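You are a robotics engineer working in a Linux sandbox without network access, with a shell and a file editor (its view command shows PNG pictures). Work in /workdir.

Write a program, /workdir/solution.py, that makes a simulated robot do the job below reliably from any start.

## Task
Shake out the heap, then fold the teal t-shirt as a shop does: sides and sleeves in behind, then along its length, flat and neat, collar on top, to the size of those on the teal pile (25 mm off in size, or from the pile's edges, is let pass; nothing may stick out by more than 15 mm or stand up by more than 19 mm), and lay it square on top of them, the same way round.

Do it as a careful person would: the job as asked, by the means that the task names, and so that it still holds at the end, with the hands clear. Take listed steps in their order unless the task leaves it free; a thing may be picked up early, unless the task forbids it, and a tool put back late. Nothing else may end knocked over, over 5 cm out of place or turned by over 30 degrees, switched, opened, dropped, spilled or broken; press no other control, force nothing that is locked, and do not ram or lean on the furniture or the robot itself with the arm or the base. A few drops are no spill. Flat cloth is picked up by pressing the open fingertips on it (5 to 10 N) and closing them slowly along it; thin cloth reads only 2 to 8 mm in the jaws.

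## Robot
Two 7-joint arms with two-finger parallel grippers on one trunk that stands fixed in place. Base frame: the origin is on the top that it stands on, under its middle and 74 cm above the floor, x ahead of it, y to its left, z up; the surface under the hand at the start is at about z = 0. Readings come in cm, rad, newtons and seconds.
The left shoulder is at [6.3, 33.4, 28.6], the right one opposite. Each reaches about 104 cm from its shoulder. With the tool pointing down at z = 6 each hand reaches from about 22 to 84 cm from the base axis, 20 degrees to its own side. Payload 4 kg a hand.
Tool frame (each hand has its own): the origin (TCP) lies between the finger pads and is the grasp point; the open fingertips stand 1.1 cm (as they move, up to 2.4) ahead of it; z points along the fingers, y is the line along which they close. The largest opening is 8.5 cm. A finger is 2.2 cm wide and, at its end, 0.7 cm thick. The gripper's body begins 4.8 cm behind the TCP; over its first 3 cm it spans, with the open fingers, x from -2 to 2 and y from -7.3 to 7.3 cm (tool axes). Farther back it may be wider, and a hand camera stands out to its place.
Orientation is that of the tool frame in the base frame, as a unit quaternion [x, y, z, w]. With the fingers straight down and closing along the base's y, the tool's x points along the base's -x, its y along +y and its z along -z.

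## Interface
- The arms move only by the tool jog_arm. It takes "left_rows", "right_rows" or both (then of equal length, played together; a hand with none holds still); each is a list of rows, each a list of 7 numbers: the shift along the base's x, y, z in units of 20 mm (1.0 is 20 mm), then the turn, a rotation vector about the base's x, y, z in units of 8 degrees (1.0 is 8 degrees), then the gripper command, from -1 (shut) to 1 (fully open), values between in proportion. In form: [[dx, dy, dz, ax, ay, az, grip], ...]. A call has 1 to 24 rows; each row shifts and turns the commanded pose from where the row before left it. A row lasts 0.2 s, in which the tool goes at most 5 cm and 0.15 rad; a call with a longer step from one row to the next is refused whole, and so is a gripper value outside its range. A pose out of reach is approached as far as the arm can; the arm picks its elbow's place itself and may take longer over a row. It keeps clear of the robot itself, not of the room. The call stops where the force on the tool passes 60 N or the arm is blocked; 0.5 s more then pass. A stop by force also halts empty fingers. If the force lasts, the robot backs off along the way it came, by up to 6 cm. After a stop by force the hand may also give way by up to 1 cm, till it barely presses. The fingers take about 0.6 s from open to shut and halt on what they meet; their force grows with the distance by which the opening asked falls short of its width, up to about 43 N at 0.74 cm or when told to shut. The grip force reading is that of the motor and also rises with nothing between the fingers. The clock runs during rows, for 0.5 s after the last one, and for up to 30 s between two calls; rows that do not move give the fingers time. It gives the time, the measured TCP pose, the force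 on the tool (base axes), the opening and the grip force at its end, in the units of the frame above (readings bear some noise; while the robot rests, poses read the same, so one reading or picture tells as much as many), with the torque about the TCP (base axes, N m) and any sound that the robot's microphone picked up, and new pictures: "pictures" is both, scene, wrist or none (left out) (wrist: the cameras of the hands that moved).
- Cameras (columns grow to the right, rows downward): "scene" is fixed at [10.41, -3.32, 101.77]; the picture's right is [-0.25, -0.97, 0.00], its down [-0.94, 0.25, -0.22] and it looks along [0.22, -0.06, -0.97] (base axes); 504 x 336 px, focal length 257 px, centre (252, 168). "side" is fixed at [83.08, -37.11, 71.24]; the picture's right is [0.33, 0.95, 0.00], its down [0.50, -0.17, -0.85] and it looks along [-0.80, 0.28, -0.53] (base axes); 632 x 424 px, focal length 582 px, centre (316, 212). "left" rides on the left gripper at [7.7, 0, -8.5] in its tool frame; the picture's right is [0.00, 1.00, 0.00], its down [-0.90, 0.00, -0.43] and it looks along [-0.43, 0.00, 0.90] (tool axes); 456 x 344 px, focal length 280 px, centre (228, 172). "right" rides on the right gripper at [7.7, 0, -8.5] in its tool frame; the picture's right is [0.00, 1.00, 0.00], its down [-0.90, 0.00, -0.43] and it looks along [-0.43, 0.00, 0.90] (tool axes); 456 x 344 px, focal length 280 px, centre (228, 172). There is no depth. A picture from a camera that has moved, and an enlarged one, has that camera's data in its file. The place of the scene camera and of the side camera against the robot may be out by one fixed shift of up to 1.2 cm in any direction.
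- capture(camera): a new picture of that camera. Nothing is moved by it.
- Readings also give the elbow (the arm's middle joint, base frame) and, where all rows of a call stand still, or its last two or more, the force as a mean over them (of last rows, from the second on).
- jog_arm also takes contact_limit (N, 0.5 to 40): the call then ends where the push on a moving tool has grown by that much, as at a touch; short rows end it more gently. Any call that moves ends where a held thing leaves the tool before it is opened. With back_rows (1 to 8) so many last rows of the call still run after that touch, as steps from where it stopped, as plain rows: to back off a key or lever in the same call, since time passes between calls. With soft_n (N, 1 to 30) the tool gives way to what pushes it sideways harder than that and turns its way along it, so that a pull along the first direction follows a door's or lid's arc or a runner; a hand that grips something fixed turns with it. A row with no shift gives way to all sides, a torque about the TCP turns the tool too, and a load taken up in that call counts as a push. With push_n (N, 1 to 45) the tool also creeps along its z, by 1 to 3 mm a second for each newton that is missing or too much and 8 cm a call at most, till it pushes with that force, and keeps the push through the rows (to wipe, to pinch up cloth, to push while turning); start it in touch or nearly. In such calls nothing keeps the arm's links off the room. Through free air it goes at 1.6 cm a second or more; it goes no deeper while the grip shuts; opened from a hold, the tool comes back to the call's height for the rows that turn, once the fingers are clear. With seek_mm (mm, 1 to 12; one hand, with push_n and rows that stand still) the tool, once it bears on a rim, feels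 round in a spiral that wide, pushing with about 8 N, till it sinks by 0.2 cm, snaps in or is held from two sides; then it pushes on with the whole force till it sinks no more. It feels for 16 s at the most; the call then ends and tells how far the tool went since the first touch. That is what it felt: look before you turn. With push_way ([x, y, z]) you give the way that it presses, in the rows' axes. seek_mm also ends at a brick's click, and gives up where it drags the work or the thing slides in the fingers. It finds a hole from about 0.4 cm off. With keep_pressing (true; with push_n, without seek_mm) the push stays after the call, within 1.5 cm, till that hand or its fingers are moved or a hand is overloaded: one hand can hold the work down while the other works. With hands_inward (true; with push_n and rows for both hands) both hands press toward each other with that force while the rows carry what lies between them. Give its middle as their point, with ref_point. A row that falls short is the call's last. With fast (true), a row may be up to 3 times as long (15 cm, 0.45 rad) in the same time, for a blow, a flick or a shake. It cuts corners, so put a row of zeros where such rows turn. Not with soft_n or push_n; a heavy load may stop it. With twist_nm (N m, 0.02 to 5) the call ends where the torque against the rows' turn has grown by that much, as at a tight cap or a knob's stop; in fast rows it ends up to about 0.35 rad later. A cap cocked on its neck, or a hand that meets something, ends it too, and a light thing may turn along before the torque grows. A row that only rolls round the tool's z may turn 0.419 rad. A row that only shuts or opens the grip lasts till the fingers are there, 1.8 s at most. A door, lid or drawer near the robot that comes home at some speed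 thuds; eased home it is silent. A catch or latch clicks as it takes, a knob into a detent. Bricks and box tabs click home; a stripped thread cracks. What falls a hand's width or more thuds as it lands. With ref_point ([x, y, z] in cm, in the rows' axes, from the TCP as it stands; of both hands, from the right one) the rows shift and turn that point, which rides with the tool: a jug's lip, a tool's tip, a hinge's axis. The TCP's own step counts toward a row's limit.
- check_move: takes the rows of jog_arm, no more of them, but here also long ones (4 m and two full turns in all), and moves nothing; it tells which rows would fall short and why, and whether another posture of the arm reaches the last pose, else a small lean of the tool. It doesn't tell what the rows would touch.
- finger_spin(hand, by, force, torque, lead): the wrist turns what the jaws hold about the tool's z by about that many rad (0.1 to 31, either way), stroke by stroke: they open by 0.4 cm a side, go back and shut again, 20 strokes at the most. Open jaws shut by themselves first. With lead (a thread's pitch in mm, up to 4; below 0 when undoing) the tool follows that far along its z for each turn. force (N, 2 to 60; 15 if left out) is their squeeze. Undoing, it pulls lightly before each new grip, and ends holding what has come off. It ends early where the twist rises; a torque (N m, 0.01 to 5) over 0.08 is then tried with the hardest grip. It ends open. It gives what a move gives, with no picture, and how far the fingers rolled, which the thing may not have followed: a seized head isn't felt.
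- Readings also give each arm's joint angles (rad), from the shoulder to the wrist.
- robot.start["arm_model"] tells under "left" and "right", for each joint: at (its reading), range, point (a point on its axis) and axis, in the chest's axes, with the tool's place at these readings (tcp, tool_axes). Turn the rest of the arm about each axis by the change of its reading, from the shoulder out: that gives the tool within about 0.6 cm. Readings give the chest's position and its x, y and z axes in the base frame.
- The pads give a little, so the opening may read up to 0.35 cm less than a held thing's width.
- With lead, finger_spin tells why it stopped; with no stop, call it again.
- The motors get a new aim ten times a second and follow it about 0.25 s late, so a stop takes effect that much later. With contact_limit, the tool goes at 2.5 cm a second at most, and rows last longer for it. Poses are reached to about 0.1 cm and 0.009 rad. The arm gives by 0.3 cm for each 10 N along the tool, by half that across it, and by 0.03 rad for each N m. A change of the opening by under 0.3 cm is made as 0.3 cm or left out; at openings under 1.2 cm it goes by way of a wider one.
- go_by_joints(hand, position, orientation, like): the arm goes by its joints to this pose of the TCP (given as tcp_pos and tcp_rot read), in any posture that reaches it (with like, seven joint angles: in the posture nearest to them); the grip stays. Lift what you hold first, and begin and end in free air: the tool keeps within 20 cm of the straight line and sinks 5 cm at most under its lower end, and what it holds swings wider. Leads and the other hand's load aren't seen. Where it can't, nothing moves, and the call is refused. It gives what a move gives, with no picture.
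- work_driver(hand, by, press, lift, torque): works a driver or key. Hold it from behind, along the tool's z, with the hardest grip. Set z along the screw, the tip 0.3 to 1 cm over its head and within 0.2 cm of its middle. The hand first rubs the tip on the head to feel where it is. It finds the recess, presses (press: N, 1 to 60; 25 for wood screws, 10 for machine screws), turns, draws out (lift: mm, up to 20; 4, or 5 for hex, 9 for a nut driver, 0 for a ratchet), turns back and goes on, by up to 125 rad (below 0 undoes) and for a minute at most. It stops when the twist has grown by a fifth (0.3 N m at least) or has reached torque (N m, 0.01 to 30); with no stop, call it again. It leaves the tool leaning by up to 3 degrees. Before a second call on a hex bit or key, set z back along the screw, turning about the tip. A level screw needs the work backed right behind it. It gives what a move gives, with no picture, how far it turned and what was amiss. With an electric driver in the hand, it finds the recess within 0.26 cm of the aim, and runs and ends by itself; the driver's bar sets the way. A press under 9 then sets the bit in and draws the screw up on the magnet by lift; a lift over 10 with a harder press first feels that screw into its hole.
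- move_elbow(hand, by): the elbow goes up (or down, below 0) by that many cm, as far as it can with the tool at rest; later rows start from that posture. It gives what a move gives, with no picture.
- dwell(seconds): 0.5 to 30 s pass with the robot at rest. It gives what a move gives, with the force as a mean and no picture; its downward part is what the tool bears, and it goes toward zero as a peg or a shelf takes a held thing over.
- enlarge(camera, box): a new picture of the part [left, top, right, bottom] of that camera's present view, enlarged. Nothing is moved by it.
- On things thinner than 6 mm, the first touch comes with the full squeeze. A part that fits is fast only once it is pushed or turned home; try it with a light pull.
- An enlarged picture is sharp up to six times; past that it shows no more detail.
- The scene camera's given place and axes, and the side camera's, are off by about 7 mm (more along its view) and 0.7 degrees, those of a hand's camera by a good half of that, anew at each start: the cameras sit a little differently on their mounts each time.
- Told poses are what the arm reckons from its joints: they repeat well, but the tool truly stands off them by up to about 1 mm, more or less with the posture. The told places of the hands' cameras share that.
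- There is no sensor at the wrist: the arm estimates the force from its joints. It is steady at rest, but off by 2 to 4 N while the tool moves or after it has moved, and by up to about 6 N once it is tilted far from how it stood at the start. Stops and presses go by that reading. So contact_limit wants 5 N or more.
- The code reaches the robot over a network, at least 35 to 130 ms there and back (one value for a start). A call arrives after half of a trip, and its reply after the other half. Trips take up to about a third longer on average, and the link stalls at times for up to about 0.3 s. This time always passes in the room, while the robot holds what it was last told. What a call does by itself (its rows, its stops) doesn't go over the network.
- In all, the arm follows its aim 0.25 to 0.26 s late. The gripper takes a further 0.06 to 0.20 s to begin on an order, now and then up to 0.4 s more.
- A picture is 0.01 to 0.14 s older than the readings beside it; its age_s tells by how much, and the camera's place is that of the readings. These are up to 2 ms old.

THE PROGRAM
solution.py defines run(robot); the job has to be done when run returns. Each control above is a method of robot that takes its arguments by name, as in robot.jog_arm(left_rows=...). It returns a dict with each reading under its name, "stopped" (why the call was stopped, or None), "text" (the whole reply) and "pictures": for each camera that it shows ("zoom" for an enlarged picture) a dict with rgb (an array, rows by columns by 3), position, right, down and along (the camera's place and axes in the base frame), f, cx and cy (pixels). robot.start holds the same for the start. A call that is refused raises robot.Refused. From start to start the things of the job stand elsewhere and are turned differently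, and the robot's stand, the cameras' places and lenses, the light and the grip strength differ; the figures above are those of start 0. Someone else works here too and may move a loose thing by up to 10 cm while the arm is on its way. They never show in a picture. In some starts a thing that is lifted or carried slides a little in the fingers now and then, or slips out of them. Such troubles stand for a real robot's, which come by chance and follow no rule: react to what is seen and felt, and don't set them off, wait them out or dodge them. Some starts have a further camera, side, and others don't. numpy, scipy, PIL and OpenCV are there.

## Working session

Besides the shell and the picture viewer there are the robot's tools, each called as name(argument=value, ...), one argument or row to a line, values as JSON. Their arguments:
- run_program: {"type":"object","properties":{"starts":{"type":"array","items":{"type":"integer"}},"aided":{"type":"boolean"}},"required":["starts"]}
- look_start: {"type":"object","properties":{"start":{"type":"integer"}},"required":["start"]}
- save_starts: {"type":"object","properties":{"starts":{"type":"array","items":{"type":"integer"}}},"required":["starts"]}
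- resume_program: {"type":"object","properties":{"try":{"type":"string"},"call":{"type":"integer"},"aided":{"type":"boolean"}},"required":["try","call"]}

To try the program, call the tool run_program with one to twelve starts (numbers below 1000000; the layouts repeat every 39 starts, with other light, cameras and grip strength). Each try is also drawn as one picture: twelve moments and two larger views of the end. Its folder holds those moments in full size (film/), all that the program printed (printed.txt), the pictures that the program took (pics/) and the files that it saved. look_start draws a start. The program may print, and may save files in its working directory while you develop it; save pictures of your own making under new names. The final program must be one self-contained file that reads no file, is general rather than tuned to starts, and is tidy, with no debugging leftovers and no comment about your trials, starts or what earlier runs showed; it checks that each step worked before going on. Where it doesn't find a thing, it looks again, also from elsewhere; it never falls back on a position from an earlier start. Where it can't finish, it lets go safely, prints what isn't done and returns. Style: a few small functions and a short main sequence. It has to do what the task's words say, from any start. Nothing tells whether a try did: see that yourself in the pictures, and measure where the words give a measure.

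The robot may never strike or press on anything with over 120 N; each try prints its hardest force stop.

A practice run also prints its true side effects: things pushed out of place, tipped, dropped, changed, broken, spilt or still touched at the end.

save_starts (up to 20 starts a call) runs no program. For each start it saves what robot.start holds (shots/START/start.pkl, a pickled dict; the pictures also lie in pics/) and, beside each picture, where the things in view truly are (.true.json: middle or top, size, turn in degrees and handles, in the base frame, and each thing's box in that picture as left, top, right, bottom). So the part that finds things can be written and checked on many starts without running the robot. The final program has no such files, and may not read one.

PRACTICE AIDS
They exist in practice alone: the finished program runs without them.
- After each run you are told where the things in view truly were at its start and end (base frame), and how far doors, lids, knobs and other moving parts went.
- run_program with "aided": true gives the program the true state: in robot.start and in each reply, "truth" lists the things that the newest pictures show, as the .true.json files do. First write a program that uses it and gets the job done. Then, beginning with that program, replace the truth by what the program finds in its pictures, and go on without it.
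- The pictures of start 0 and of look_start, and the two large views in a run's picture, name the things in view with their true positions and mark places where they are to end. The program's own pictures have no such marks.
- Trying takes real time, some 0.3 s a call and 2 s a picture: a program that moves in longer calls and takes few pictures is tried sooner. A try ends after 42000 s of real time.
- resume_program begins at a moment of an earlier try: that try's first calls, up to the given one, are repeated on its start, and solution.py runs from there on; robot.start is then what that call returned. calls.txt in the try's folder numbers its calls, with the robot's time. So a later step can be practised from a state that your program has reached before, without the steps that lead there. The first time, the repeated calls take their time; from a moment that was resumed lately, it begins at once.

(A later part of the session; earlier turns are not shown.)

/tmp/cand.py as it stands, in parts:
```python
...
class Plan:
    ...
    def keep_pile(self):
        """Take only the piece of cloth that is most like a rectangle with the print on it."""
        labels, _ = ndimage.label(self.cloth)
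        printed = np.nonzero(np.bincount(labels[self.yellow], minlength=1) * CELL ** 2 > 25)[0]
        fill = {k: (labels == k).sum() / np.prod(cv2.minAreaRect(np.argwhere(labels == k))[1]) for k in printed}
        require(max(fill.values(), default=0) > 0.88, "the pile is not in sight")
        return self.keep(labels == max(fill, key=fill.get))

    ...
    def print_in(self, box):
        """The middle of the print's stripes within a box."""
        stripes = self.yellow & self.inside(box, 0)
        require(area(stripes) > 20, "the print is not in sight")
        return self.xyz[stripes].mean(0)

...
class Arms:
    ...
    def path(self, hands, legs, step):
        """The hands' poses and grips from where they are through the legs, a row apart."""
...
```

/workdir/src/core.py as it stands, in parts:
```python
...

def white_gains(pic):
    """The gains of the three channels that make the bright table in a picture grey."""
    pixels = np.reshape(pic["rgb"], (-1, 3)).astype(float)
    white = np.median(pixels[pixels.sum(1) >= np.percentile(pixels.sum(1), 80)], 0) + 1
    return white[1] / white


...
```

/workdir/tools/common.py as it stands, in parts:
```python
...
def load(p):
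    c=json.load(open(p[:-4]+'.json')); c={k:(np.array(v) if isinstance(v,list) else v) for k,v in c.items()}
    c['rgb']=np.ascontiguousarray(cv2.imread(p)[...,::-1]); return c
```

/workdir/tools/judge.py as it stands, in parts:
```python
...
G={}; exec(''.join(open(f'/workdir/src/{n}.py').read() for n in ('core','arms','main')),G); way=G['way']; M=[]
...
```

run_program(
  starts=[397,5006,422,424,425,427,429,432,436,443,450,455],
)

```text
start 397: the program ran to its end; ended at 517 s after 212 calls; force stops 0; side effects: none; picture: runs/032_start397/film.png
truly, at the start (base frame, cm): teal t-shirt middle [21.0, -4.1, 4.4], its own corners (two of the hem, then the upper outer ends) [[30.4, -3.1, 0.4], [19.9, -6.0, 0.2], [28.8, 8.9, 1.2], [27.9, -10.0, 0.1]], the middle of its top edge [9.8, -1.0, 0.4], 12% lying open; folded teal t-shirt middle [44.4, 30.3, 2.9], turned 96.0 degrees; folded teal t-shirt middle [42.8, 30.3, 0.9], turned 93.0 degrees
truly, at the end (base frame, cm): teal t-shirt middle [46.5, 30.7, 5.0], its own corners (two of the hem, then the upper outer ends) [[35.7, 21.4, 4.1], [32.2, 38.7, 4.4], [36.7, 29.4, 4.0], [36.2, 30.9, 4.7]], the middle of its top edge [28.6, 28.0, 4.1], 30% lying open
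The shirt lies folded on the pile.

start 5006: the program ran to its end; ended at 507 s after 219 calls; force stops 0; side effects: none; picture: runs/032_start5006/film.png
truly, at the start (base frame, cm): teal t-shirt middle [53.2, -28.9, 4.4], its own corners (two of the hem, then the upper outer ends) [[54.0, -38.2, 0.3], [51.4, -27.8, 0.2], [65.7, -36.9, 1.2], [47.3, -35.7, 0.1]], the middle of its top edge [56.4, -17.9, 0.5], 12% lying open; folded teal t-shirt middle [48.7, 23.4, 2.9], turned 91.0 degrees
truly, at the end (base frame, cm): teal t-shirt middle [51.4, 23.6, 5.1], its own corners (two of the hem, then the upper outer ends) [[38.5, 16.9, 4.1], [40.8, 36.6, 4.3], [43.3, 23.2, 4.5], [41.6, 25.3, 4.5]], the middle of its top edge [32.7, 22.9, 4.1], 29% lying open
The shirt lies folded on the pile.

start 422: the program ran to its end; ended at 488 s after 202 calls; force stops 0; side effects: none; picture: runs/032_start422/film.png
truly, at the start (base frame, cm): teal t-shirt middle [21.8, -6.3, 4.4], its own corners (two of the hem, then the upper outer ends) [[31.2, -6.2, 0.4], [20.5, -8.2, 0.2], [30.7, 5.9, 1.2], [28.1, -12.8, 0.1]], the middle of its top edge [11.0, -2.3, 0.4], 12% lying open; folded teal t-shirt middle [47.2, 29.5, 2.9], turned 91.0 degrees; folded teal t-shirt middle [45.4, 30.1, 0.9], turned 89.0 degrees
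truly, at the end (base frame, cm): teal t-shirt middle [50.1, 29.4, 5.1], its own corners (two of the hem, then the upper outer ends) [[39.2, 23.5, 4.1], [39.0, 38.1, 4.1], [41.1, 27.4, 4.1], [39.7, 33.9, 4.9]], the middle of its top edge [31.0, 29.0, 4.1], 29% lying open
The shirt lies folded on the pile.

start 424: the program ran to its end; ended at 485 s after 202 calls; force stops 0; side effects: none; picture: runs/032_start424/film.png
truly, at the start (base frame, cm): teal t-shirt middle [29.7, -15.2, 4.4], its own corners (two of the hem, then the upper outer ends) [[39.1, -16.0, 0.4], [28.3, -16.9, 0.2], [39.9, -3.9, 1.2], [35.4, -22.3, 0.1]], the middle of its top edge [19.4, -10.1, 0.4], 12% lying open; folded teal t-shirt middle [48.9, 19.9, 2.9], turned 88.0 degrees; folded teal t-shirt middle [47.2, 21.0, 0.9], turned 85.0 degrees
truly, at the end (base frame, cm): teal t-shirt middle [51.7, 19.9, 5.1], its own corners (two of the hem, then the upper outer ends) [[39.2, 14.1, 4.1], [39.8, 31.4, 4.3], [43.2, 19.0, 4.3], [42.1, 21.1, 4.6]], the middle of its top edge [33.1, 20.4, 4.1], 30% lying open
The shirt lies folded on the pile.

start 425: the program ran to its end; ended at 511 s after 213 calls; force stops 0; side effects: none; picture: runs/032_start425/film.png
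truly, at the start (base frame, cm): teal t-shirt middle [27.8, -11.1, 4.4], its own corners (two of the hem, then the upper outer ends) [[36.6, -7.7, 0.4], [27.3, -13.3, 0.2], [31.9, 3.5, 1.2], [36.1, -15.0, 0.1]], the middle of its top edge [16.3, -11.2, 0.4], 12% lying open; folded teal t-shirt middle [47.2, 24.5, 2.9], turned 91.0 degrees; folded teal t-shirt middle [45.4, 25.1, 0.9], turned 89.0 degrees
truly, at the end (base frame, cm): teal t-shirt middle [49.7, 25.0, 5.1], its own corners (two of the hem, then the upper outer ends) [[39.0, 19.2, 4.1], [38.8, 37.9, 4.7], [41.8, 26.8, 5.2], [38.1, 25.7, 4.3]], the middle of its top edge [30.2, 24.9, 4.1], 30% lying open
The shirt lies folded on the pile.

start 427: the program ran to its end; ended at 529 s after 219 calls; force stops 0; side effects: none; picture: runs/032_start427/film.png
truly, at the start (base frame, cm): teal t-shirt middle [22.5, -5.5, 4.4], its own corners (two of the hem, then the upper outer ends) [[31.1, -1.6, 0.4], [22.1, -7.6, 0.2], [25.9, 9.3, 1.2], [31.0, -8.8, 0.1]], the middle of its top edge [11.0, -6.1, 0.4], 12% lying open; folded teal t-shirt middle [42.2, 29.5, 2.9], turned 91.0 degrees; folded teal t-shirt middle [40.4, 30.1, 0.9], turned 89.0 degrees
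truly, at the end (base frame, cm): teal t-shirt middle [43.7, 29.7, 5.1], its own corners (two of the hem, then the upper outer ends) [[31.8, 19.2, 4.1], [33.5, 40.2, 4.1], [32.5, 29.9, 4.4], [33.3, 33.1, 5.0]], the middle of its top edge [24.6, 28.1, 4.1], 30% lying open
The shirt lies folded on the pile.

start 429: the program ran to its end; ended at 572 s after 239 calls; force stops 0; side effects: none; picture: runs/032_start429/film.png
truly, at the start (base frame, cm): teal t-shirt middle [18.2, -11.7, 4.4], its own corners (two of the hem, then the upper outer ends) [[27.6, -12.3, 0.4], [16.8, -13.4, 0.2], [28.1, -0.2, 1.2], [24.0, -18.6, 0.1]], the middle of its top edge [7.7, -6.9, 0.4], 12% lying open; folded teal t-shirt middle [36.9, 24.4, 2.9], turned 90.0 degrees; folded teal t-shirt middle [35.1, 25.3, 0.9], turned 87.0 degrees
truly, at the end (base frame, cm): teal t-shirt middle [38.7, 24.6, 5.1], its own corners (two of the hem, then the upper outer ends) [[27.7, 16.4, 4.1], [28.5, 34.0, 4.3], [29.8, 29.8, 4.6], [27.4, 24.0, 4.0]], the middle of its top edge [19.3, 26.3, 4.2], 30% lying open
Not done: the outline is off by 1.7 cm

start 432: the program ran to its end; ended at 503 s after 213 calls; force stops 0; side effects: none; picture: runs/032_start432/film.png
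truly, at the start (base frame, cm): teal t-shirt middle [27.3, 5.2, 4.4], its own corners (two of the hem, then the upper outer ends) [[36.6, 6.3, 0.4], [26.3, 3.3, 0.2], [35.0, 18.3, 1.2], [34.3, -0.6, 0.1]], the middle of its top edge [16.2, 8.2, 0.4], 12% lying open; folded teal t-shirt middle [48.7, 39.5, 2.9], turned 86.0 degrees; folded teal t-shirt middle [47.1, 40.9, 0.9], turned 83.0 degrees
truly, at the end (base frame, cm): teal t-shirt middle [51.5, 39.6, 5.2], its own corners (two of the hem, then the upper outer ends) [[39.2, 31.0, 4.1], [41.4, 51.4, 4.1], [42.6, 39.7, 4.5], [43.5, 43.7, 5.4]], the middle of its top edge [33.0, 40.3, 4.1], 29% lying open
The shirt lies folded on the pile.

start 436: the program ran to its end; ended at 508 s after 211 calls; force stops 0; side effects: none; picture: runs/032_start436/film.png
truly, at the start (base frame, cm): teal t-shirt middle [21.0, -4.1, 4.4], its own corners (two of the hem, then the upper outer ends) [[30.4, -3.1, 0.4], [19.9, -6.0, 0.2], [28.8, 8.9, 1.2], [27.9, -10.0, 0.1]], the middle of its top edge [9.8, -1.0, 0.4], 12% lying open; folded teal t-shirt middle [44.4, 30.3, 2.9], turned 96.0 degrees; folded teal t-shirt middle [42.8, 30.3, 0.9], turned 93.0 degrees
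truly, at the end (base frame, cm): teal t-shirt middle [47.0, 30.4, 5.0], its own corners (two of the hem, then the upper outer ends) [[35.7, 22.6, 4.1], [34.3, 36.6, 4.3], [37.7, 27.5, 4.7], [37.3, 33.4, 6.0]], the middle of its top edge [28.9, 27.1, 4.1], 30% lying open
The shirt lies folded on the pile.

start 443: the program ran to its end; ended at 531 s after 227 calls; force stops 0; side effects: none; picture: runs/032_start443/film.png
truly, at the start (base frame, cm): teal t-shirt middle [53.2, -28.9, 4.4], its own corners (two of the hem, then the upper outer ends) [[54.0, -38.2, 0.3], [51.4, -27.8, 0.2], [65.7, -36.9, 1.2], [47.3, -35.7, 0.1]], the middle of its top edge [56.4, -17.9, 0.5], 12% lying open; folded teal t-shirt middle [48.7, 23.4, 2.9], turned 91.0 degrees; folded teal t-shirt middle [47.0, 24.2, 0.9], turned 88.0 degrees
truly, at the end (base frame, cm): teal t-shirt middle [50.7, 23.4, 5.0], its own corners (two of the hem, then the upper outer ends) [[38.4, 13.4, 4.1], [39.4, 34.2, 4.3], [40.8, 23.8, 4.9], [40.8, 26.0, 4.9]], the middle of its top edge [32.1, 23.3, 4.1], 30% lying open
The shirt lies folded on the pile.

start 450: the program ran to its end; ended at 554 s after 220 calls; force stops 0; side effects: none; picture: runs/032_start450/film.png
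truly, at the start (base frame, cm): teal t-shirt middle [22.0, -16.5, 4.4], its own corners (two of the hem, then the upper outer ends) [[31.3, -18.2, 0.4], [20.5, -18.1, 0.2], [33.1, -6.2, 1.2], [27.1, -24.1, 0.1]], the middle of its top edge [12.2, -10.5, 0.4], 12% lying open; folded teal t-shirt middle [39.0, 20.0, 2.9], turned 86.0 degrees; folded teal t-shirt middle [37.4, 21.4, 0.9], turned 83.0 degrees
truly, at the end (base frame, cm): teal t-shirt middle [40.6, 19.6, 5.1], its own corners (two of the hem, then the upper outer ends) [[29.8, 13.1, 4.1], [33.2, 32.7, 4.2], [30.8, 20.9, 4.1], [32.4, 17.8, 4.5]], the middle of its top edge [21.5, 21.4, 4.1], 30% lying open
The shirt lies folded on the pile.

start 455: the program ran to its end; ended at 581 s after 230 calls; force stops 0; side effects: none; picture: runs/032_start455/film.png
truly, at the start (base frame, cm): teal t-shirt middle [26.1, 4.7, 4.4], its own corners (two of the hem, then the upper outer ends) [[35.5, 4.0, 0.4], [24.7, 3.0, 0.2], [36.1, 16.1, 1.2], [31.8, -2.3, 0.1]], the middle of its top edge [15.7, 9.7, 0.4], 12% lying open; folded teal t-shirt middle [50.7, 39.1, 2.9], turned 89.0 degrees; folded teal t-shirt middle [49.0, 40.0, 0.9], turned 87.0 degrees
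truly, at the end (base frame, cm): teal t-shirt middle [53.2, 39.4, 5.0], its own corners (two of the hem, then the upper outer ends) [[41.8, 33.9, 4.2], [43.2, 51.2, 4.1], [41.8, 41.9, 4.4], [43.6, 38.8, 4.1]], the middle of its top edge [34.2, 40.3, 4.1], 31% lying open
The shirt lies folded on the pile.
```

```bash
cd /workdir && md5sum solution.py old/solution31.py && ls -d runs/032* && cat tools/judge.py
```

```text
fbc4a92f3ee64c80e98091eae0825295  solution.py
fbc4a92f3ee64c80e98091eae0825295  old/solution31.py
runs/032_start397
runs/032_start422
runs/032_start424
runs/032_start425
runs/032_start427
runs/032_start429
runs/032_start432
runs/032_start436
runs/032_start443
runs/032_start450
runs/032_start455
runs/032_start5006
"""judge.py RUN: log-free measures of every survey + ortho of the end against the true pile box (red) and the 2.5 band (yellow)"""
import sys,os,pickle; sys.path.insert(0,os.path.dirname(__file__))
from rp import *
from multiprocessing import Pool
G={}; exec(''.join(open(f'/workdir/src/{n}.py').read() for n in ('core','arms','main')),G); way=G['way']; M=[]
G['note']=lambda tag,**k:M.append(k)
def true_pile(sid):
    for f in glob.glob('/workdir/runs/02[2-6]_start*/log.txt'):
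        if int(f.split('start')[-1].split('/')[0])%39==sid%39:
            P=eval(re.search(r'## true (.*)',open(f).read()).group(1))
            if P: c,yaw=max(P,key=lambda p:p[0][2]); return np.array(c),(yaw+180)%180-90
    for f in glob.glob(f'/workdir/shots/{sid%39}/pics/*.true.json'):
        for t in json.load(open(f))['things']:
            if t['name'].startswith('folded') and t['centre'][2]>2: return np.array(t['centre']),(t['yaw']+180)%180-90
def one(a):
    run,sid=a; c,h=true_pile(sid)
    files=sorted(glob.glob(f'/workdir/runs/{int(run):03d}_start{sid}/pics/*_left.png'),key=lambda f:int(os.path.basename(f).split('_')[0]))
    C=[load(f) for f in files]; k=max(i for i,p in enumerate(C) if abs(p['position'][2]-58)<1.0 and np.hypot(*(p['position'][:2]-c[:2]))<5)
    pile=G['box_round'](G['Plan'](C[k],3.1).keep_pile()); pile.top=3.8; base=G['Relief'](C[k+1:k+3],pile); pile.print=base.print_place()
    dz=np.median(base.z[(abs(base.u)<10)&(abs(base.v)<10)])-3.85
    out=[f"{sid} pile err u {(pile.middle-c)@way(h):.1f} v {(pile.middle-c)@way(h+90):.1f} h {pile.heading-h:.1f} size {pile.length:.1f} {pile.width:.1f} stereo bias {dz:.1f}"]; seq=[]
    for i in range(k+3,len(C),2):
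        rel=G['Relief'](C[i:i+2],pile); G['faults'](rel,pile); ex=rel.excess(pile)
        out.append('    '+' '.join(f'{a[:6]}={b:.1f}' for a,b in M[-1].items())+f' top={rel.z.flat[ex.argmax()]-dz:.1f} printv={rel.v[rel.yellow].mean()-base.v[base.yellow].mean():.1f}')
    def orth(cam,z,res):
        U,V=np.meshgrid(np.arange(23,-23,-res),np.arange(19,-19,-res),indexing='ij')
        X=np.r_[pile.middle[:2],z]-0.27*way(h)-0.19*way(h+90)+U[...,None]*way(h)+V[...,None]*way(h+90); uv=project(cam,X).astype(np.float32)-0.5
        im=cv2.remap(cam['rgb'],uv[...,0],uv[...,1],cv2.INTER_CUBIC).astype(float); im=np.uint8(np.clip(im*150/np.median(im[(abs(U)<10)&(abs(V)<10)][:,1]),0,255))
        for du,dv,col in ((18.6,14.3,(255,0,0)),(21.1,16.8,(255,140,0)),(16.1,11.8,(255,255,0))):
            for s in (1,-1): im[int((23-s*du)/res),::3]=col; im[::3,int((19-s*dv)/res)]=col
        cv2.putText(im,f'{sid}',(3,16),0,0.6,(255,0,255),2); return im
    return '\n'.join(out),orth(C[-2],4.6,0.085),[orth(p,4.6,0.16) for p in C[k+3::2]],(sid,pile,C[k:])
if __name__=='__main__':
    R=Pool(2).map(one,[(sys.argv[1],s) for s in sids(sys.argv[1]) if str(s) not in sys.argv[2:]])
    for r in R: print(r[0])
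    save('/workdir/view/a.png',tile([r[1] for r in R],4)); pickle.dump(R,open(f'/workdir/old/judge{int(sys.argv[1])}.pkl','wb'))
```

```bash
cd /workdir && python - <<'EOF'
s=open('tools/judge.py').read()
if 'white_gains' not in s:
    s=s.replace("C=[load(f) for f in files]; k=","C=[load(f) for f in files]; gn=G['white_gains'](C[1] if os.path.basename(files[0]).startswith('000') else C[0]); C=[{**p,'rgb':np.float32(p['rgb']*gn)} for p in C]; k=")
    open('tools/judge.py','w').write(s)
EOF
time python tools/judge.py 32
```

```text
397 pile err u 0.4 v -0.1 h -0.3 size 35.5 28.4 stereo bias -0.2
    collar=0.4 fold=-0.3 length=-0.9 left_s=1.5 right_=0.1 width=1.3 outlin=0.6 height=2.4 top=8.3 printv=-0.9
    collar=0.4 fold=-0.3 length=-0.8 left_s=1.2 right_=0.1 width=0.7 outlin=0.4 height=1.4 top=7.4 printv=-1.0
    collar=0.6 fold=0.3 length=-0.5 left_s=-0.0 right_=0.4 width=-0.2 outlin=0.7 height=1.7 top=7.7 printv=-1.1
    collar=0.5 fold=-0.0 length=-0.7 left_s=0.3 right_=0.7 width=0.7 outlin=0.5 height=1.3 top=7.2 printv=-1.3
    collar=0.5 fold=-0.0 length=-0.7 left_s=0.6 right_=0.7 width=0.7 outlin=0.7 height=1.1 top=7.1 printv=-1.2
422 pile err u 0.2 v 0.3 h 0.2 size 34.8 27.9 stereo bias -1.0
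    collar=1.0 fold=1.2 length=0.1 left_s=-0.3 right_=0.1 width=-0.9 outlin=0.8 height=2.7 top=9.4 printv=-0.4
    collar=0.7 fold=0.9 length=0.1 left_s=-0.6 right_=0.1 width=-0.9 outlin=0.6 height=1.4 top=8.2 printv=-1.0
    collar=0.6 fold=0.9 length=0.2 left_s=-0.3 right_=0.1 width=-0.6 outlin=0.6 height=1.4 top=8.0 printv=-1.2
    collar=0.6 fold=1.2 length=0.5 left_s=-0.3 right_=0.1 width=-0.6 outlin=0.5 height=1.1 top=7.5 printv=-1.2
424 pile err u 0.5 v 0.1 h -0.4 size 34.9 27.9 stereo bias -0.9
    collar=0.5 fold=0.2 length=-0.4 left_s=1.1 right_=0.9 width=1.5 outlin=0.9 height=2.1 top=8.8 printv=-1.6
    collar=0.5 fold=-0.1 length=-0.7 left_s=0.8 right_=0.6 width=1.2 outlin=0.6 height=1.0 top=7.7 printv=-1.4
    collar=0.5 fold=0.2 length=-0.4 left_s=-0.4 right_=0.6 width=-0.6 outlin=0.7 height=1.9 top=8.6 printv=-1.6
    collar=0.5 fold=0.2 length=-0.3 left_s=0.5 right_=0.6 width=0.6 outlin=0.6 height=0.9 top=7.4 printv=-1.5
425 pile err u 0.3 v -0.8 h 0.2 size 34.5 27.6 stereo bias -0.9
    collar=-0.5 fold=0.2 length=0.6 left_s=1.0 right_=1.1 width=1.2 outlin=1.4 height=2.1 top=8.8 printv=-1.6
    collar=-0.8 fold=0.2 length=0.9 left_s=0.7 right_=1.1 width=0.9 outlin=1.3 height=1.2 top=7.8 printv=-1.8
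    collar=-0.6 fold=0.2 length=0.6 left_s=0.1 right_=-0.1 width=-0.6 outlin=0.7 height=2.0 top=8.7 printv=-1.3
    collar=-0.6 fold=0.5 length=1.0 left_s=0.7 right_=-0.1 width=0.3 outlin=0.7 height=1.1 top=7.4 printv=-1.4
    collar=-0.6 fold=0.5 length=0.9 left_s=0.7 right_=0.2 width=0.3 outlin=0.9 height=1.1 top=7.2 printv=-1.5
427 pile err u 0.6 v 0.7 h 0.4 size 35.9 28.8 stereo bias 0.1
    collar=-0.8 fold=-0.3 length=0.4 left_s=1.3 right_=2.3 width=2.4 outlin=1.2 height=3.0 top=8.7 printv=-1.3
    collar=-1.0 fold=-0.3 length=0.7 left_s=1.0 right_=2.3 width=2.4 outlin=1.2 height=1.6 top=7.2 printv=-1.1
    collar=-1.0 fold=-0.3 length=0.6 left_s=-0.2 right_=0.5 width=-0.0 outlin=1.0 height=2.6 top=8.2 printv=-1.0
    collar=-1.1 fold=-0.3 length=0.7 left_s=0.1 right_=1.1 width=0.9 outlin=0.8 height=1.6 top=7.2 printv=-1.1
    collar=-1.1 fold=-0.3 length=0.7 left_s=0.4 right_=1.1 width=0.9 outlin=0.8 height=1.8 top=7.4 printv=-1.3
    collar=-1.1 fold=-0.6 length=0.4 left_s=0.4 right_=1.4 width=1.5 outlin=0.9 height=1.8 top=7.4 printv=-1.2
429 pile err u 0.3 v -0.3 h -0.6 size 34.8 27.9 stereo bias -0.5
    collar=-0.8 fold=0.3 length=1.0 left_s=0.3 right_=2.8 width=2.4 outlin=1.4 height=2.0 top=8.2 printv=-1.7
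    collar=-1.0 fold=-0.6 length=0.3 left_s=0.3 right_=2.8 width=2.1 outlin=1.7 height=1.2 top=7.2 printv=-1.8
    collar=-1.0 fold=-0.6 length=0.3 left_s=0.3 right_=1.0 width=0.3 outlin=1.2 height=2.6 top=8.9 printv=-1.5
    collar=-1.1 fold=-0.6 length=0.4 left_s=-0.0 right_=3.1 width=2.4 outlin=2.1 height=1.0 top=7.2 printv=-1.7
    collar=-1.0 fold=-0.6 length=0.3 left_s=-0.0 right_=0.1 width=-0.3 outlin=0.5 height=2.3 top=8.6 printv=-1.5
    collar=-1.2 fold=-0.9 length=0.2 left_s=0.3 right_=1.9 width=1.5 outlin=1.5 height=1.2 top=7.5 printv=-1.7
    collar=-1.1 fold=-0.6 length=0.4 left_s=-0.0 right_=0.4 width=0.0 outlin=0.8 height=1.9 top=8.0 printv=-1.7
    collar=-1.2 fold=-0.3 length=0.8 left_s=-0.0 right_=1.6 width=1.2 outlin=1.5 height=1.2 top=7.5 printv=-1.6
432 pile err u 0.6 v 0.8 h 0.1 size 35.2 28.3 stereo bias -0.6
    collar=0.6 fold=0.7 length=-0.0 left_s=0.1 right_=-0.7 width=-1.3 outlin=0.5 height=3.5 top=9.9 printv=-0.6
    collar=0.4 fold=0.4 length=-0.1 left_s=0.1 right_=-0.4 width=-1.0 outlin=0.6 height=1.6 top=8.0 printv=-1.1
    collar=0.4 fold=0.4 length=-0.0 left_s=0.1 right_=-0.4 width=-0.7 outlin=0.8 height=1.3 top=7.7 printv=-1.1
    collar=0.3 fold=0.4 length=-0.0 left_s=-0.2 right_=-0.4 width=-1.0 outlin=0.5 height=1.4 top=7.8 printv=-1.2
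    collar=0.4 fold=0.4 length=-0.1 left_s=0.1 right_=-0.4 width=-0.7 outlin=0.8 height=1.4 top=7.8 printv=-1.2
436 pile err u 0.1 v 0.1 h -0.3 size 35.6 28.4 stereo bias -0.2
    collar=0.8 fold=0.5 length=-0.4 left_s=-0.3 right_=1.3 width=0.7 outlin=0.9 height=2.5 top=8.5 printv=-1.5
    collar=0.7 fold=0.2 length=-0.6 left_s=-0.3 right_=1.6 width=0.7 outlin=0.7 height=1.7 top=7.7 printv=-1.8
    collar=0.7 fold=0.2 length=-0.6 left_s=-0.3 right_=0.4 width=-0.8 outlin=0.8 height=2.0 top=8.0 printv=-1.8
    collar=0.6 fold=0.2 length=-0.5 left_s=-0.3 right_=1.0 width=0.1 outlin=0.5 height=1.4 top=7.2 printv=-1.8
    collar=0.5 fold=0.5 length=-0.2 left_s=-0.3 right_=0.7 width=-0.2 outlin=0.6 height=1.4 top=7.4 printv=-1.8
443 pile err u 0.9 v 0.3 h -0.6 size 35.3 28.3 stereo bias -0.4
    collar=-0.2 fold=-0.5 length=-0.4 left_s=-0.5 right_=2.9 width=2.0 outlin=1.3 height=2.5 top=8.7 printv=-0.9
    collar=-0.3 fold=-0.5 length=-0.4 left_s=-0.2 right_=2.6 width=1.7 outlin=1.0 height=1.5 top=7.7 printv=-1.2
    collar=-0.3 fold=-0.5 length=-0.3 left_s=-0.5 right_=1.1 width=-0.4 outlin=1.4 height=2.6 top=8.8 printv=-1.0
    collar=-0.4 fold=-0.5 length=-0.3 left_s=-0.2 right_=1.1 width=0.2 outlin=0.9 height=1.7 top=7.8 printv=-0.8
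    collar=-0.3 fold=-0.5 length=-0.3 left_s=-0.2 right_=0.8 width=-0.1 outlin=0.6 height=1.5 top=7.7 printv=-0.9
    collar=-0.3 fold=-0.5 length=-0.3 left_s=-0.2 right_=1.1 width=0.2 outlin=0.7 height=1.1 top=7.2 printv=-1.0
450 pile err u -0.2 v 0.4 h -0.5 size 36.0 28.9 stereo bias -0.1
    collar=-1.3 fold=-0.6 length=0.6 left_s=-0.8 right_=1.4 width=-0.4 outlin=0.6 height=3.6 top=9.5 printv=-2.2
    collar=-1.4 fold=-0.3 length=1.0 left_s=0.1 right_=1.4 width=0.2 outlin=0.8 height=2.3 top=8.2 printv=-2.5
    collar=-1.4 fold=-0.3 length=1.0 left_s=0.1 right_=0.5 width=-0.7 outlin=0.9 height=2.8 top=8.7 printv=-2.4
    collar=-1.5 fold=-0.3 length=1.1 left_s=0.4 right_=0.8 width=-0.1 outlin=0.9 height=2.2 top=8.1 printv=-2.5
    collar=-1.5 fold=-0.3 length=1.1 left_s=0.1 right_=0.8 width=-0.4 outlin=0.7 height=2.1 top=8.0 printv=-2.4
    collar=-1.5 fold=-0.3 length=1.1 left_s=0.1 right_=0.8 width=-0.4 outlin=0.7 height=2.1 top=8.0 printv=-2.4
455 pile err u -0.3 v 0.5 h 0.2 size 35.4 28.5 stereo bias -0.6
    collar=0.0 fold=1.5 length=1.4 left_s=0.9 right_=0.9 width=1.5 outlin=0.8 height=1.9 top=8.2 printv=-1.0
    collar=-0.3 fold=1.2 length=1.4 left_s=1.5 right_=1.2 width=1.8 outlin=1.2 height=1.3 top=7.7 printv=-1.0
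    collar=-0.2 fold=1.2 length=1.3 left_s=0.6 right_=0.0 width=-0.9 outlin=0.8 height=2.2 top=8.6 printv=-1.0
    collar=-0.3 fold=1.2 length=1.4 left_s=1.5 right_=1.2 width=1.8 outlin=1.2 height=1.1 top=7.5 printv=-1.3
    collar=-0.3 fold=1.5 length=1.7 left_s=0.3 right_=0.3 width=-0.3 outlin=1.1 height=1.9 top=8.2 printv=-1.3
    collar=-0.3 fold=1.2 length=1.4 left_s=0.6 right_=0.6 width=0.9 outlin=0.6 height=1.3 top=7.7 printv=-1.5
5006 pile err u 0.0 v -0.0 h -0.6 size 35.1 28.2 stereo bias -0.4
    collar=0.5 fold=0.4 length=-0.1 left_s=1.9 right_=0.5 width=1.8 outlin=1.7 height=2.5 top=8.7 printv=-1.1
    collar=0.3 fold=0.1 length=-0.3 left_s=1.9 right_=0.2 width=1.8 outlin=1.8 height=1.8 top=7.9 printv=-1.1
    collar=0.3 fold=0.4 length=0.0 left_s=0.1 right_=-0.1 width=-0.6 outlin=1.1 height=2.0 top=8.2 printv=-1.3
    collar=0.3 fold=0.4 length=0.1 left_s=0.7 right_=0.5 width=0.3 outlin=1.1 height=1.4 top=7.6 printv=-1.1
    collar=0.3 fold=0.4 length=0.0 left_s=0.7 right_=0.5 width=0.6 outlin=1.0 height=1.3 top=7.4 printv=-1.3
    collar=0.3 fold=0.1 length=-0.2 left_s=0.7 right_=0.2 width=0.6 outlin=1.0 height=1.3 top=7.4 printv=-1.1
real	0m30.601s
user	0m52.579s
sys	0m3.509s
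```

View /workdir/view/a.png

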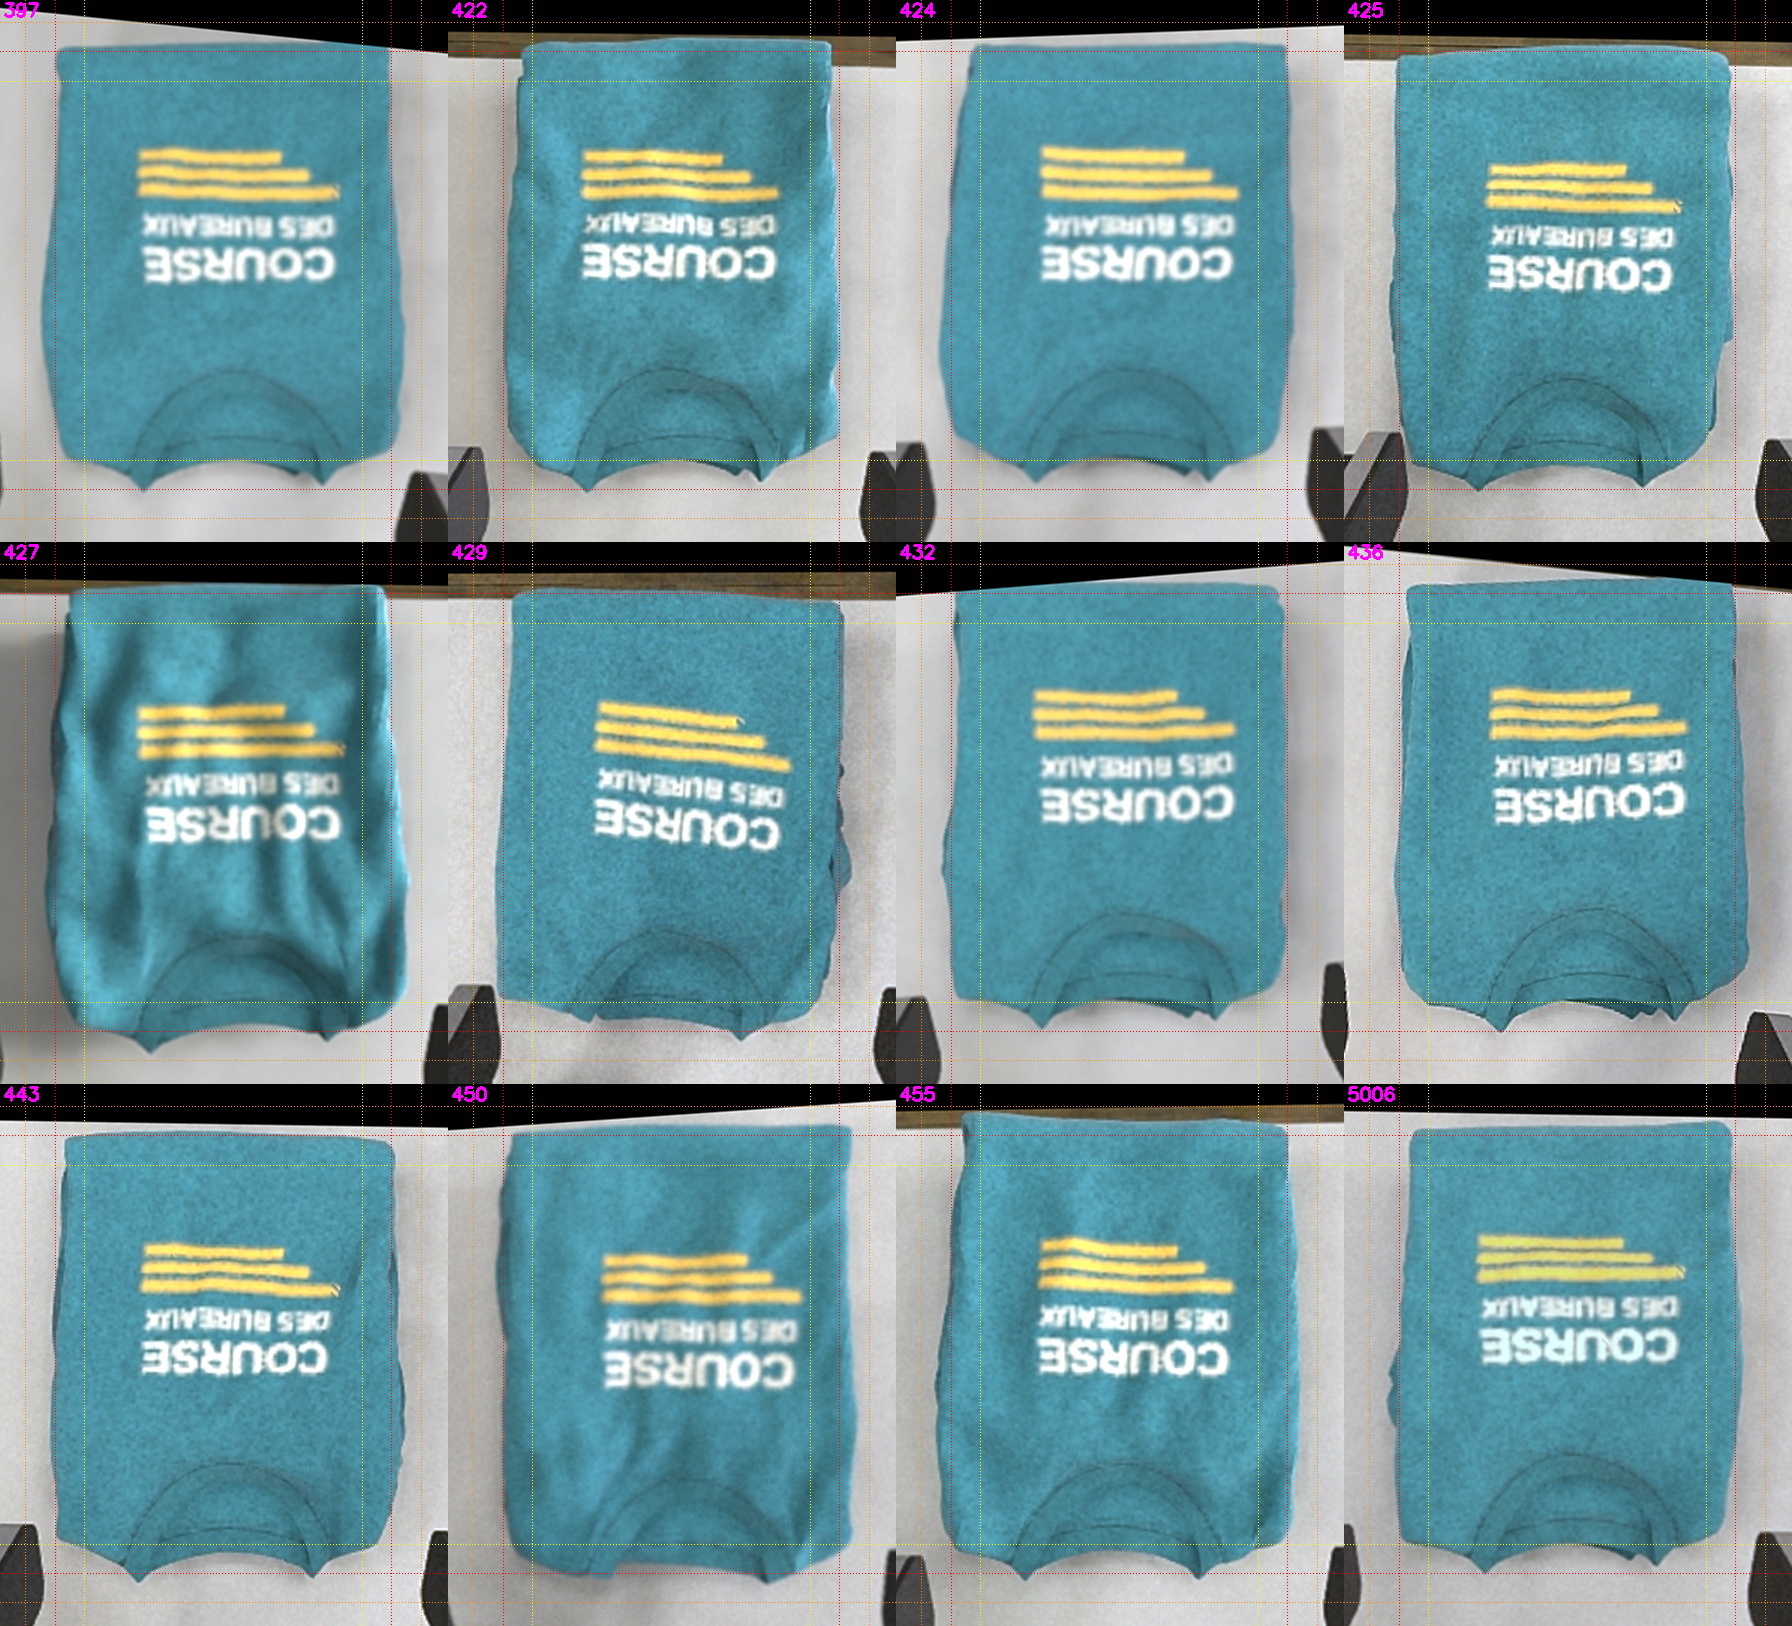

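```bash
cd /workdir && for d in runs/032_*; do echo $d $(stat -c '%y' $d/film.png | cut -c12-19) $(stat -c '%w' $d | cut -c12-19); done; cat runs/032_start450/calls.txt | head -16 | cut -c1-200; ls runs/032_start450 runs/032_start450/pics | tr '\n' ' '; cat tools/ends.py
```

```text
runs/032_start397 00:00:00 14:29:48
runs/032_start422 00:00:00 14:30:10
runs/032_start424 00:00:00 14:29:47
runs/032_start425 00:00:00 14:30:11
runs/032_start427 00:00:00 14:29:47
runs/032_start429 00:00:00 14:30:09
runs/032_start432 00:00:00 14:30:09
runs/032_start436 00:00:00 14:29:47
runs/032_start443 00:00:00 14:29:48
runs/032_start450 00:00:00 14:29:47
runs/032_start455 00:00:00 14:30:10
runs/032_start5006 00:00:00 14:30:09
1 9.3 s go_by_joints
2 17.7 s go_by_joints
3 19.2 s jog_arm
4 19.3 s capture
5 22.3 s jog_arm
6 26.4 s jog_arm
7 27.9 s jog_arm
8 30.5 s jog_arm
9 30.6 s capture
10 33.7 s jog_arm
11 33.8 s capture
12 36.7 s jog_arm
13 36.8 s capture
14 39.9 s jog_arm
15 40.0 s capture
16 43.0 s jog_arm
runs/032_start450: calls.txt film film.png pics printed.txt solution.py  runs/032_start450/pics: 000_left.json 000_left.png 000_right.json 000_right.png 000_scene.json 000_scene.png 000_side.json 000_side.png 006_left.json 006_left.png 012_left.json 012_left.png 015_left.json 015_left.png 017_left.json 017_left.png 020_left.json 020_left.png 022_left.json 022_left.png 024_left.json 024_left.png 027_left.json 027_left.png 033_right.json 033_right.png 037_right.json 037_right.png 039_right.json 039_right.png 041_right.json 041_right.png 044_right.json 044_right.png 046_right.json 046_right.png 058_left.json 058_left.png 060_left.json 060_left.png 072_right.json 072_right.png 093_left.json 093_left.png 097_right.json 097_right.png 114_left.json 114_left.png 118_right.json 118_right.png 135_left.json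 135_left.png 139_right.json 139_right.png 154_right.json 154_right.png 157_left.json 157_left.png 166_right.json 166_right.png 173_left.json 173_left.png 175_left.json 175_left.png 177_left.json 177_left.png 179_left.json 179_left.png 197_left.json 197_left.png 199_left.json 199_left.png 210_left.json 210_left.png 212_left.json 212_left.png 221_left.json 221_left.png 223_left.json 223_left.png 233_left.json 233_left.png 235_left.json 235_left.png 244_left.json 244_left.png 246_left.json 246_left.png 252_left.json 252_left.png 254_left.json 254_left.png """ends.py RUN: last left picture of every try (log-free)"""
import sys,os; sys.path.insert(0,os.path.dirname(__file__))
from rp import *
run=sys.argv[1]; ims=[]
for sid in sids(run):
    d=f'/workdir/runs/{int(run):03d}_start{sid}'
    files=sorted(glob.glob(d+'/pics/*_left.png'),key=lambda f:int(os.path.basename(f).split('_')[0]))
    im=load(files[-1])['rgb'][5:290,100:360].astype(float); im=np.uint8(np.clip(im*150/np.median(im[100:200,80:160,1]),0,255))
    im=cv2.resize(im,None,fx=1.75,fy=1.75,interpolation=cv2.INTER_CUBIC); cv2.putText(im,str(sid),(3,16),0,0.6,(255,0,255),2); ims.append(im)
save('/workdir/view/a.png',tile(ims,4))
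```

View /workdir/runs/032_start450/film.png

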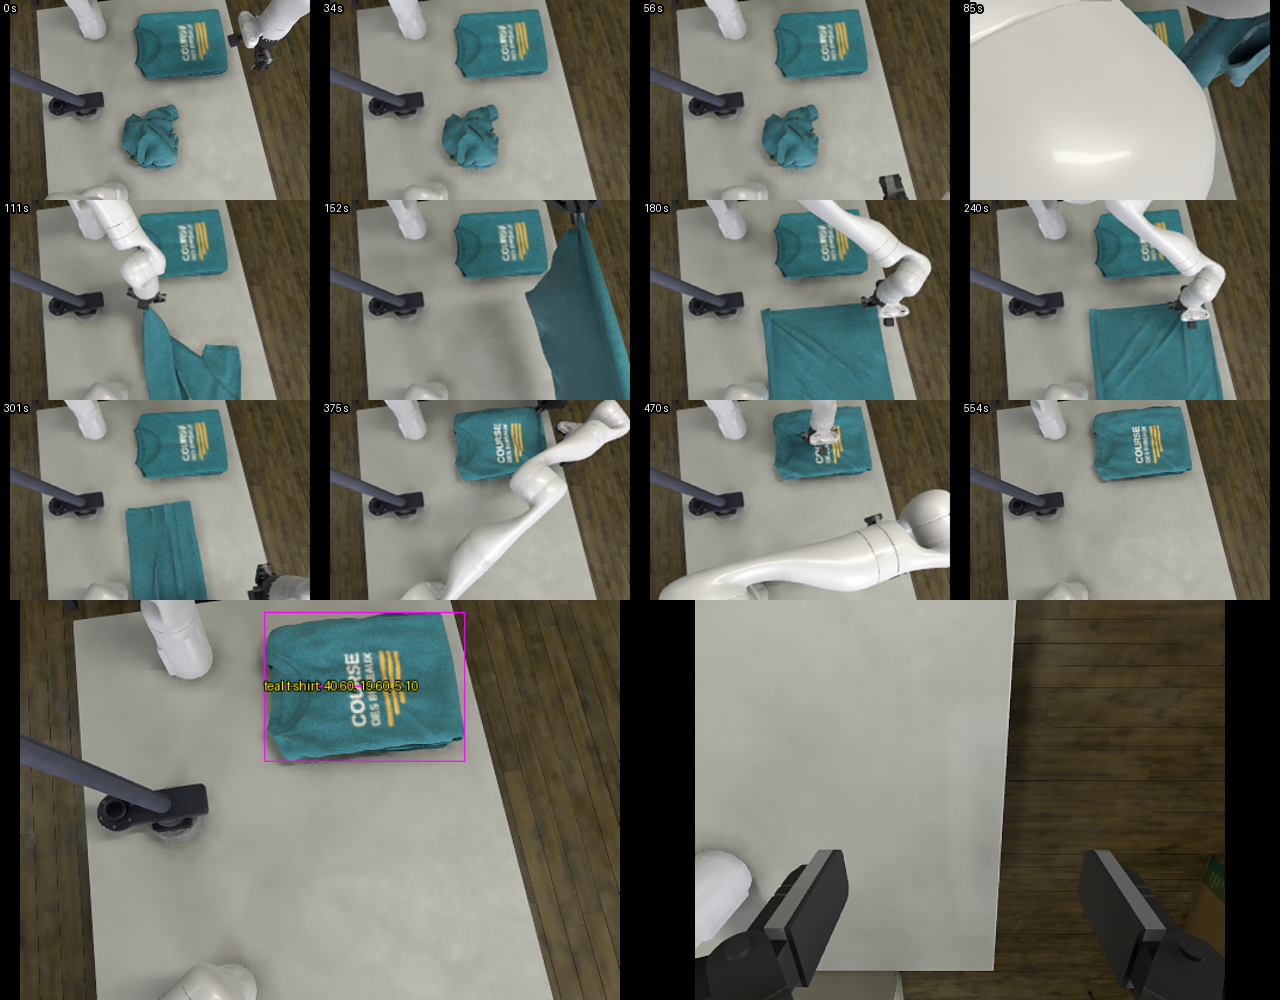

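View /workdir/view/a.png

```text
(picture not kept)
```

```bash
cd /workdir && python - <<'EOF'
s=open('tools/judge2.py').read()
s=s.replace("""    p0=G['box_round'](G['Plan'](C[0],3.0).keep_pile()); top=3.85
    off=G['camera_error'](C[1:5],[G['Plan'](p,top-0.4).print_in(p0) for p in C[1:5]])
""","""    n=sum(p['position'][2]>66 for p in C[:4]); top=3.85; off=np.zeros(3)
    if n>1: print(sid,'looks for the pile',n)
    try:
        p0=G['box_round'](G['Plan'](C[n-1],3.0).keep_pile())
        off=G['camera_error'](C[n:n+4],[G['Plan'](p,top-0.4).print_in(p0) for p in C[n:n+4]])
    except G['Trouble'] as e: print(sid,'true_up:',e,M[-1:])
""")
open('tools/judge2.py','w').write(s)
EOF
time python tools/judge2.py 32
```

```text
429 looks for the pile 2
397 off [-0.2  0.1  0.2] bare 3.6 collar=0.6 fold=0.1 length=-0.6 left_s=0.3 right_=0.7 width=0.4 outlin=0.6 height=1.2 median=5.9 top=6.8 at -5,-3
422 off [ 0.3 -0.1 -0.6] bare 3.0 collar=0.6 fold=1.1 length=0.3 left_s=-0.3 right_=0.1 width=-0.9 outlin=0.5 height=1.1 median=5.8 top=6.7 at -5,7
424 off [-0.   0.1 -0.6] bare 3.1 collar=0.4 fold=0.1 length=-0.4 left_s=0.6 right_=0.4 width=0.5 outlin=0.6 height=0.9 median=6.1 top=6.7 at -1,5
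425 off [-0.8  0.5 -1.3] bare 3.4 collar=-0.6 fold=0.4 length=0.9 left_s=0.4 right_=0.2 width=0.2 outlin=0.9 height=1.1 median=6.0 top=6.8 at 6,-12
427 off [0.3 0.3 0.9] bare 3.5 collar=-1.0 fold=-0.9 length=0.1 left_s=1.3 right_=0.5 width=1.5 outlin=0.9 height=1.1 median=6.1 top=6.9 at 3,-12
429 off [-0.9 -0.  -0.5] bare 3.5 collar=-1.2 fold=-0.1 length=0.9 left_s=0.1 right_=1.7 width=1.2 outlin=1.7 height=1.3 median=6.3 top=7.1 at -13,-9
432 off [ 0.5  0.3 -0.3] bare 3.3 collar=0.4 fold=0.3 length=-0.2 left_s=-0.0 right_=-0.2 width=-0.9 outlin=0.8 height=1.6 median=6.5 top=7.3 at -3,-9
436 off [-0.1 -0.3 -0.1] bare 3.6 collar=0.6 fold=0.3 length=-0.4 left_s=-0.4 right_=0.6 width=-0.4 outlin=0.5 height=1.3 median=6.0 top=7.0 at -7,8
443 off [-0.1  0.4 -0.2] bare 3.5 collar=-0.3 fold=-0.1 length=0.1 left_s=0.6 right_=1.3 width=0.9 outlin=0.9 height=1.2 median=6.0 top=6.9 at -5,7
450 off [ 0.1 -0.6  0.9] bare 3.3 collar=-1.6 fold=-0.2 length=1.2 left_s=0.1 right_=0.8 width=-0.4 outlin=0.7 height=1.4 median=6.0 top=7.2 at -6,9
455 off [ 0.2 -0.7 -0.1] bare 3.2 collar=-0.3 fold=1.2 length=1.4 left_s=0.9 right_=0.7 width=0.9 outlin=0.5 height=1.1 median=6.2 top=6.9 at -7,5
5006 off [-0.2 -0.4 -0.2] bare 3.5 collar=0.3 fold=0.3 length=-0.1 left_s=0.7 right_=0.5 width=0.6 outlin=1.1 height=1.2 median=6.0 top=7.0 at 1,9
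real	0m11.597s
user	0m20.028s
sys	0m0.817s
```

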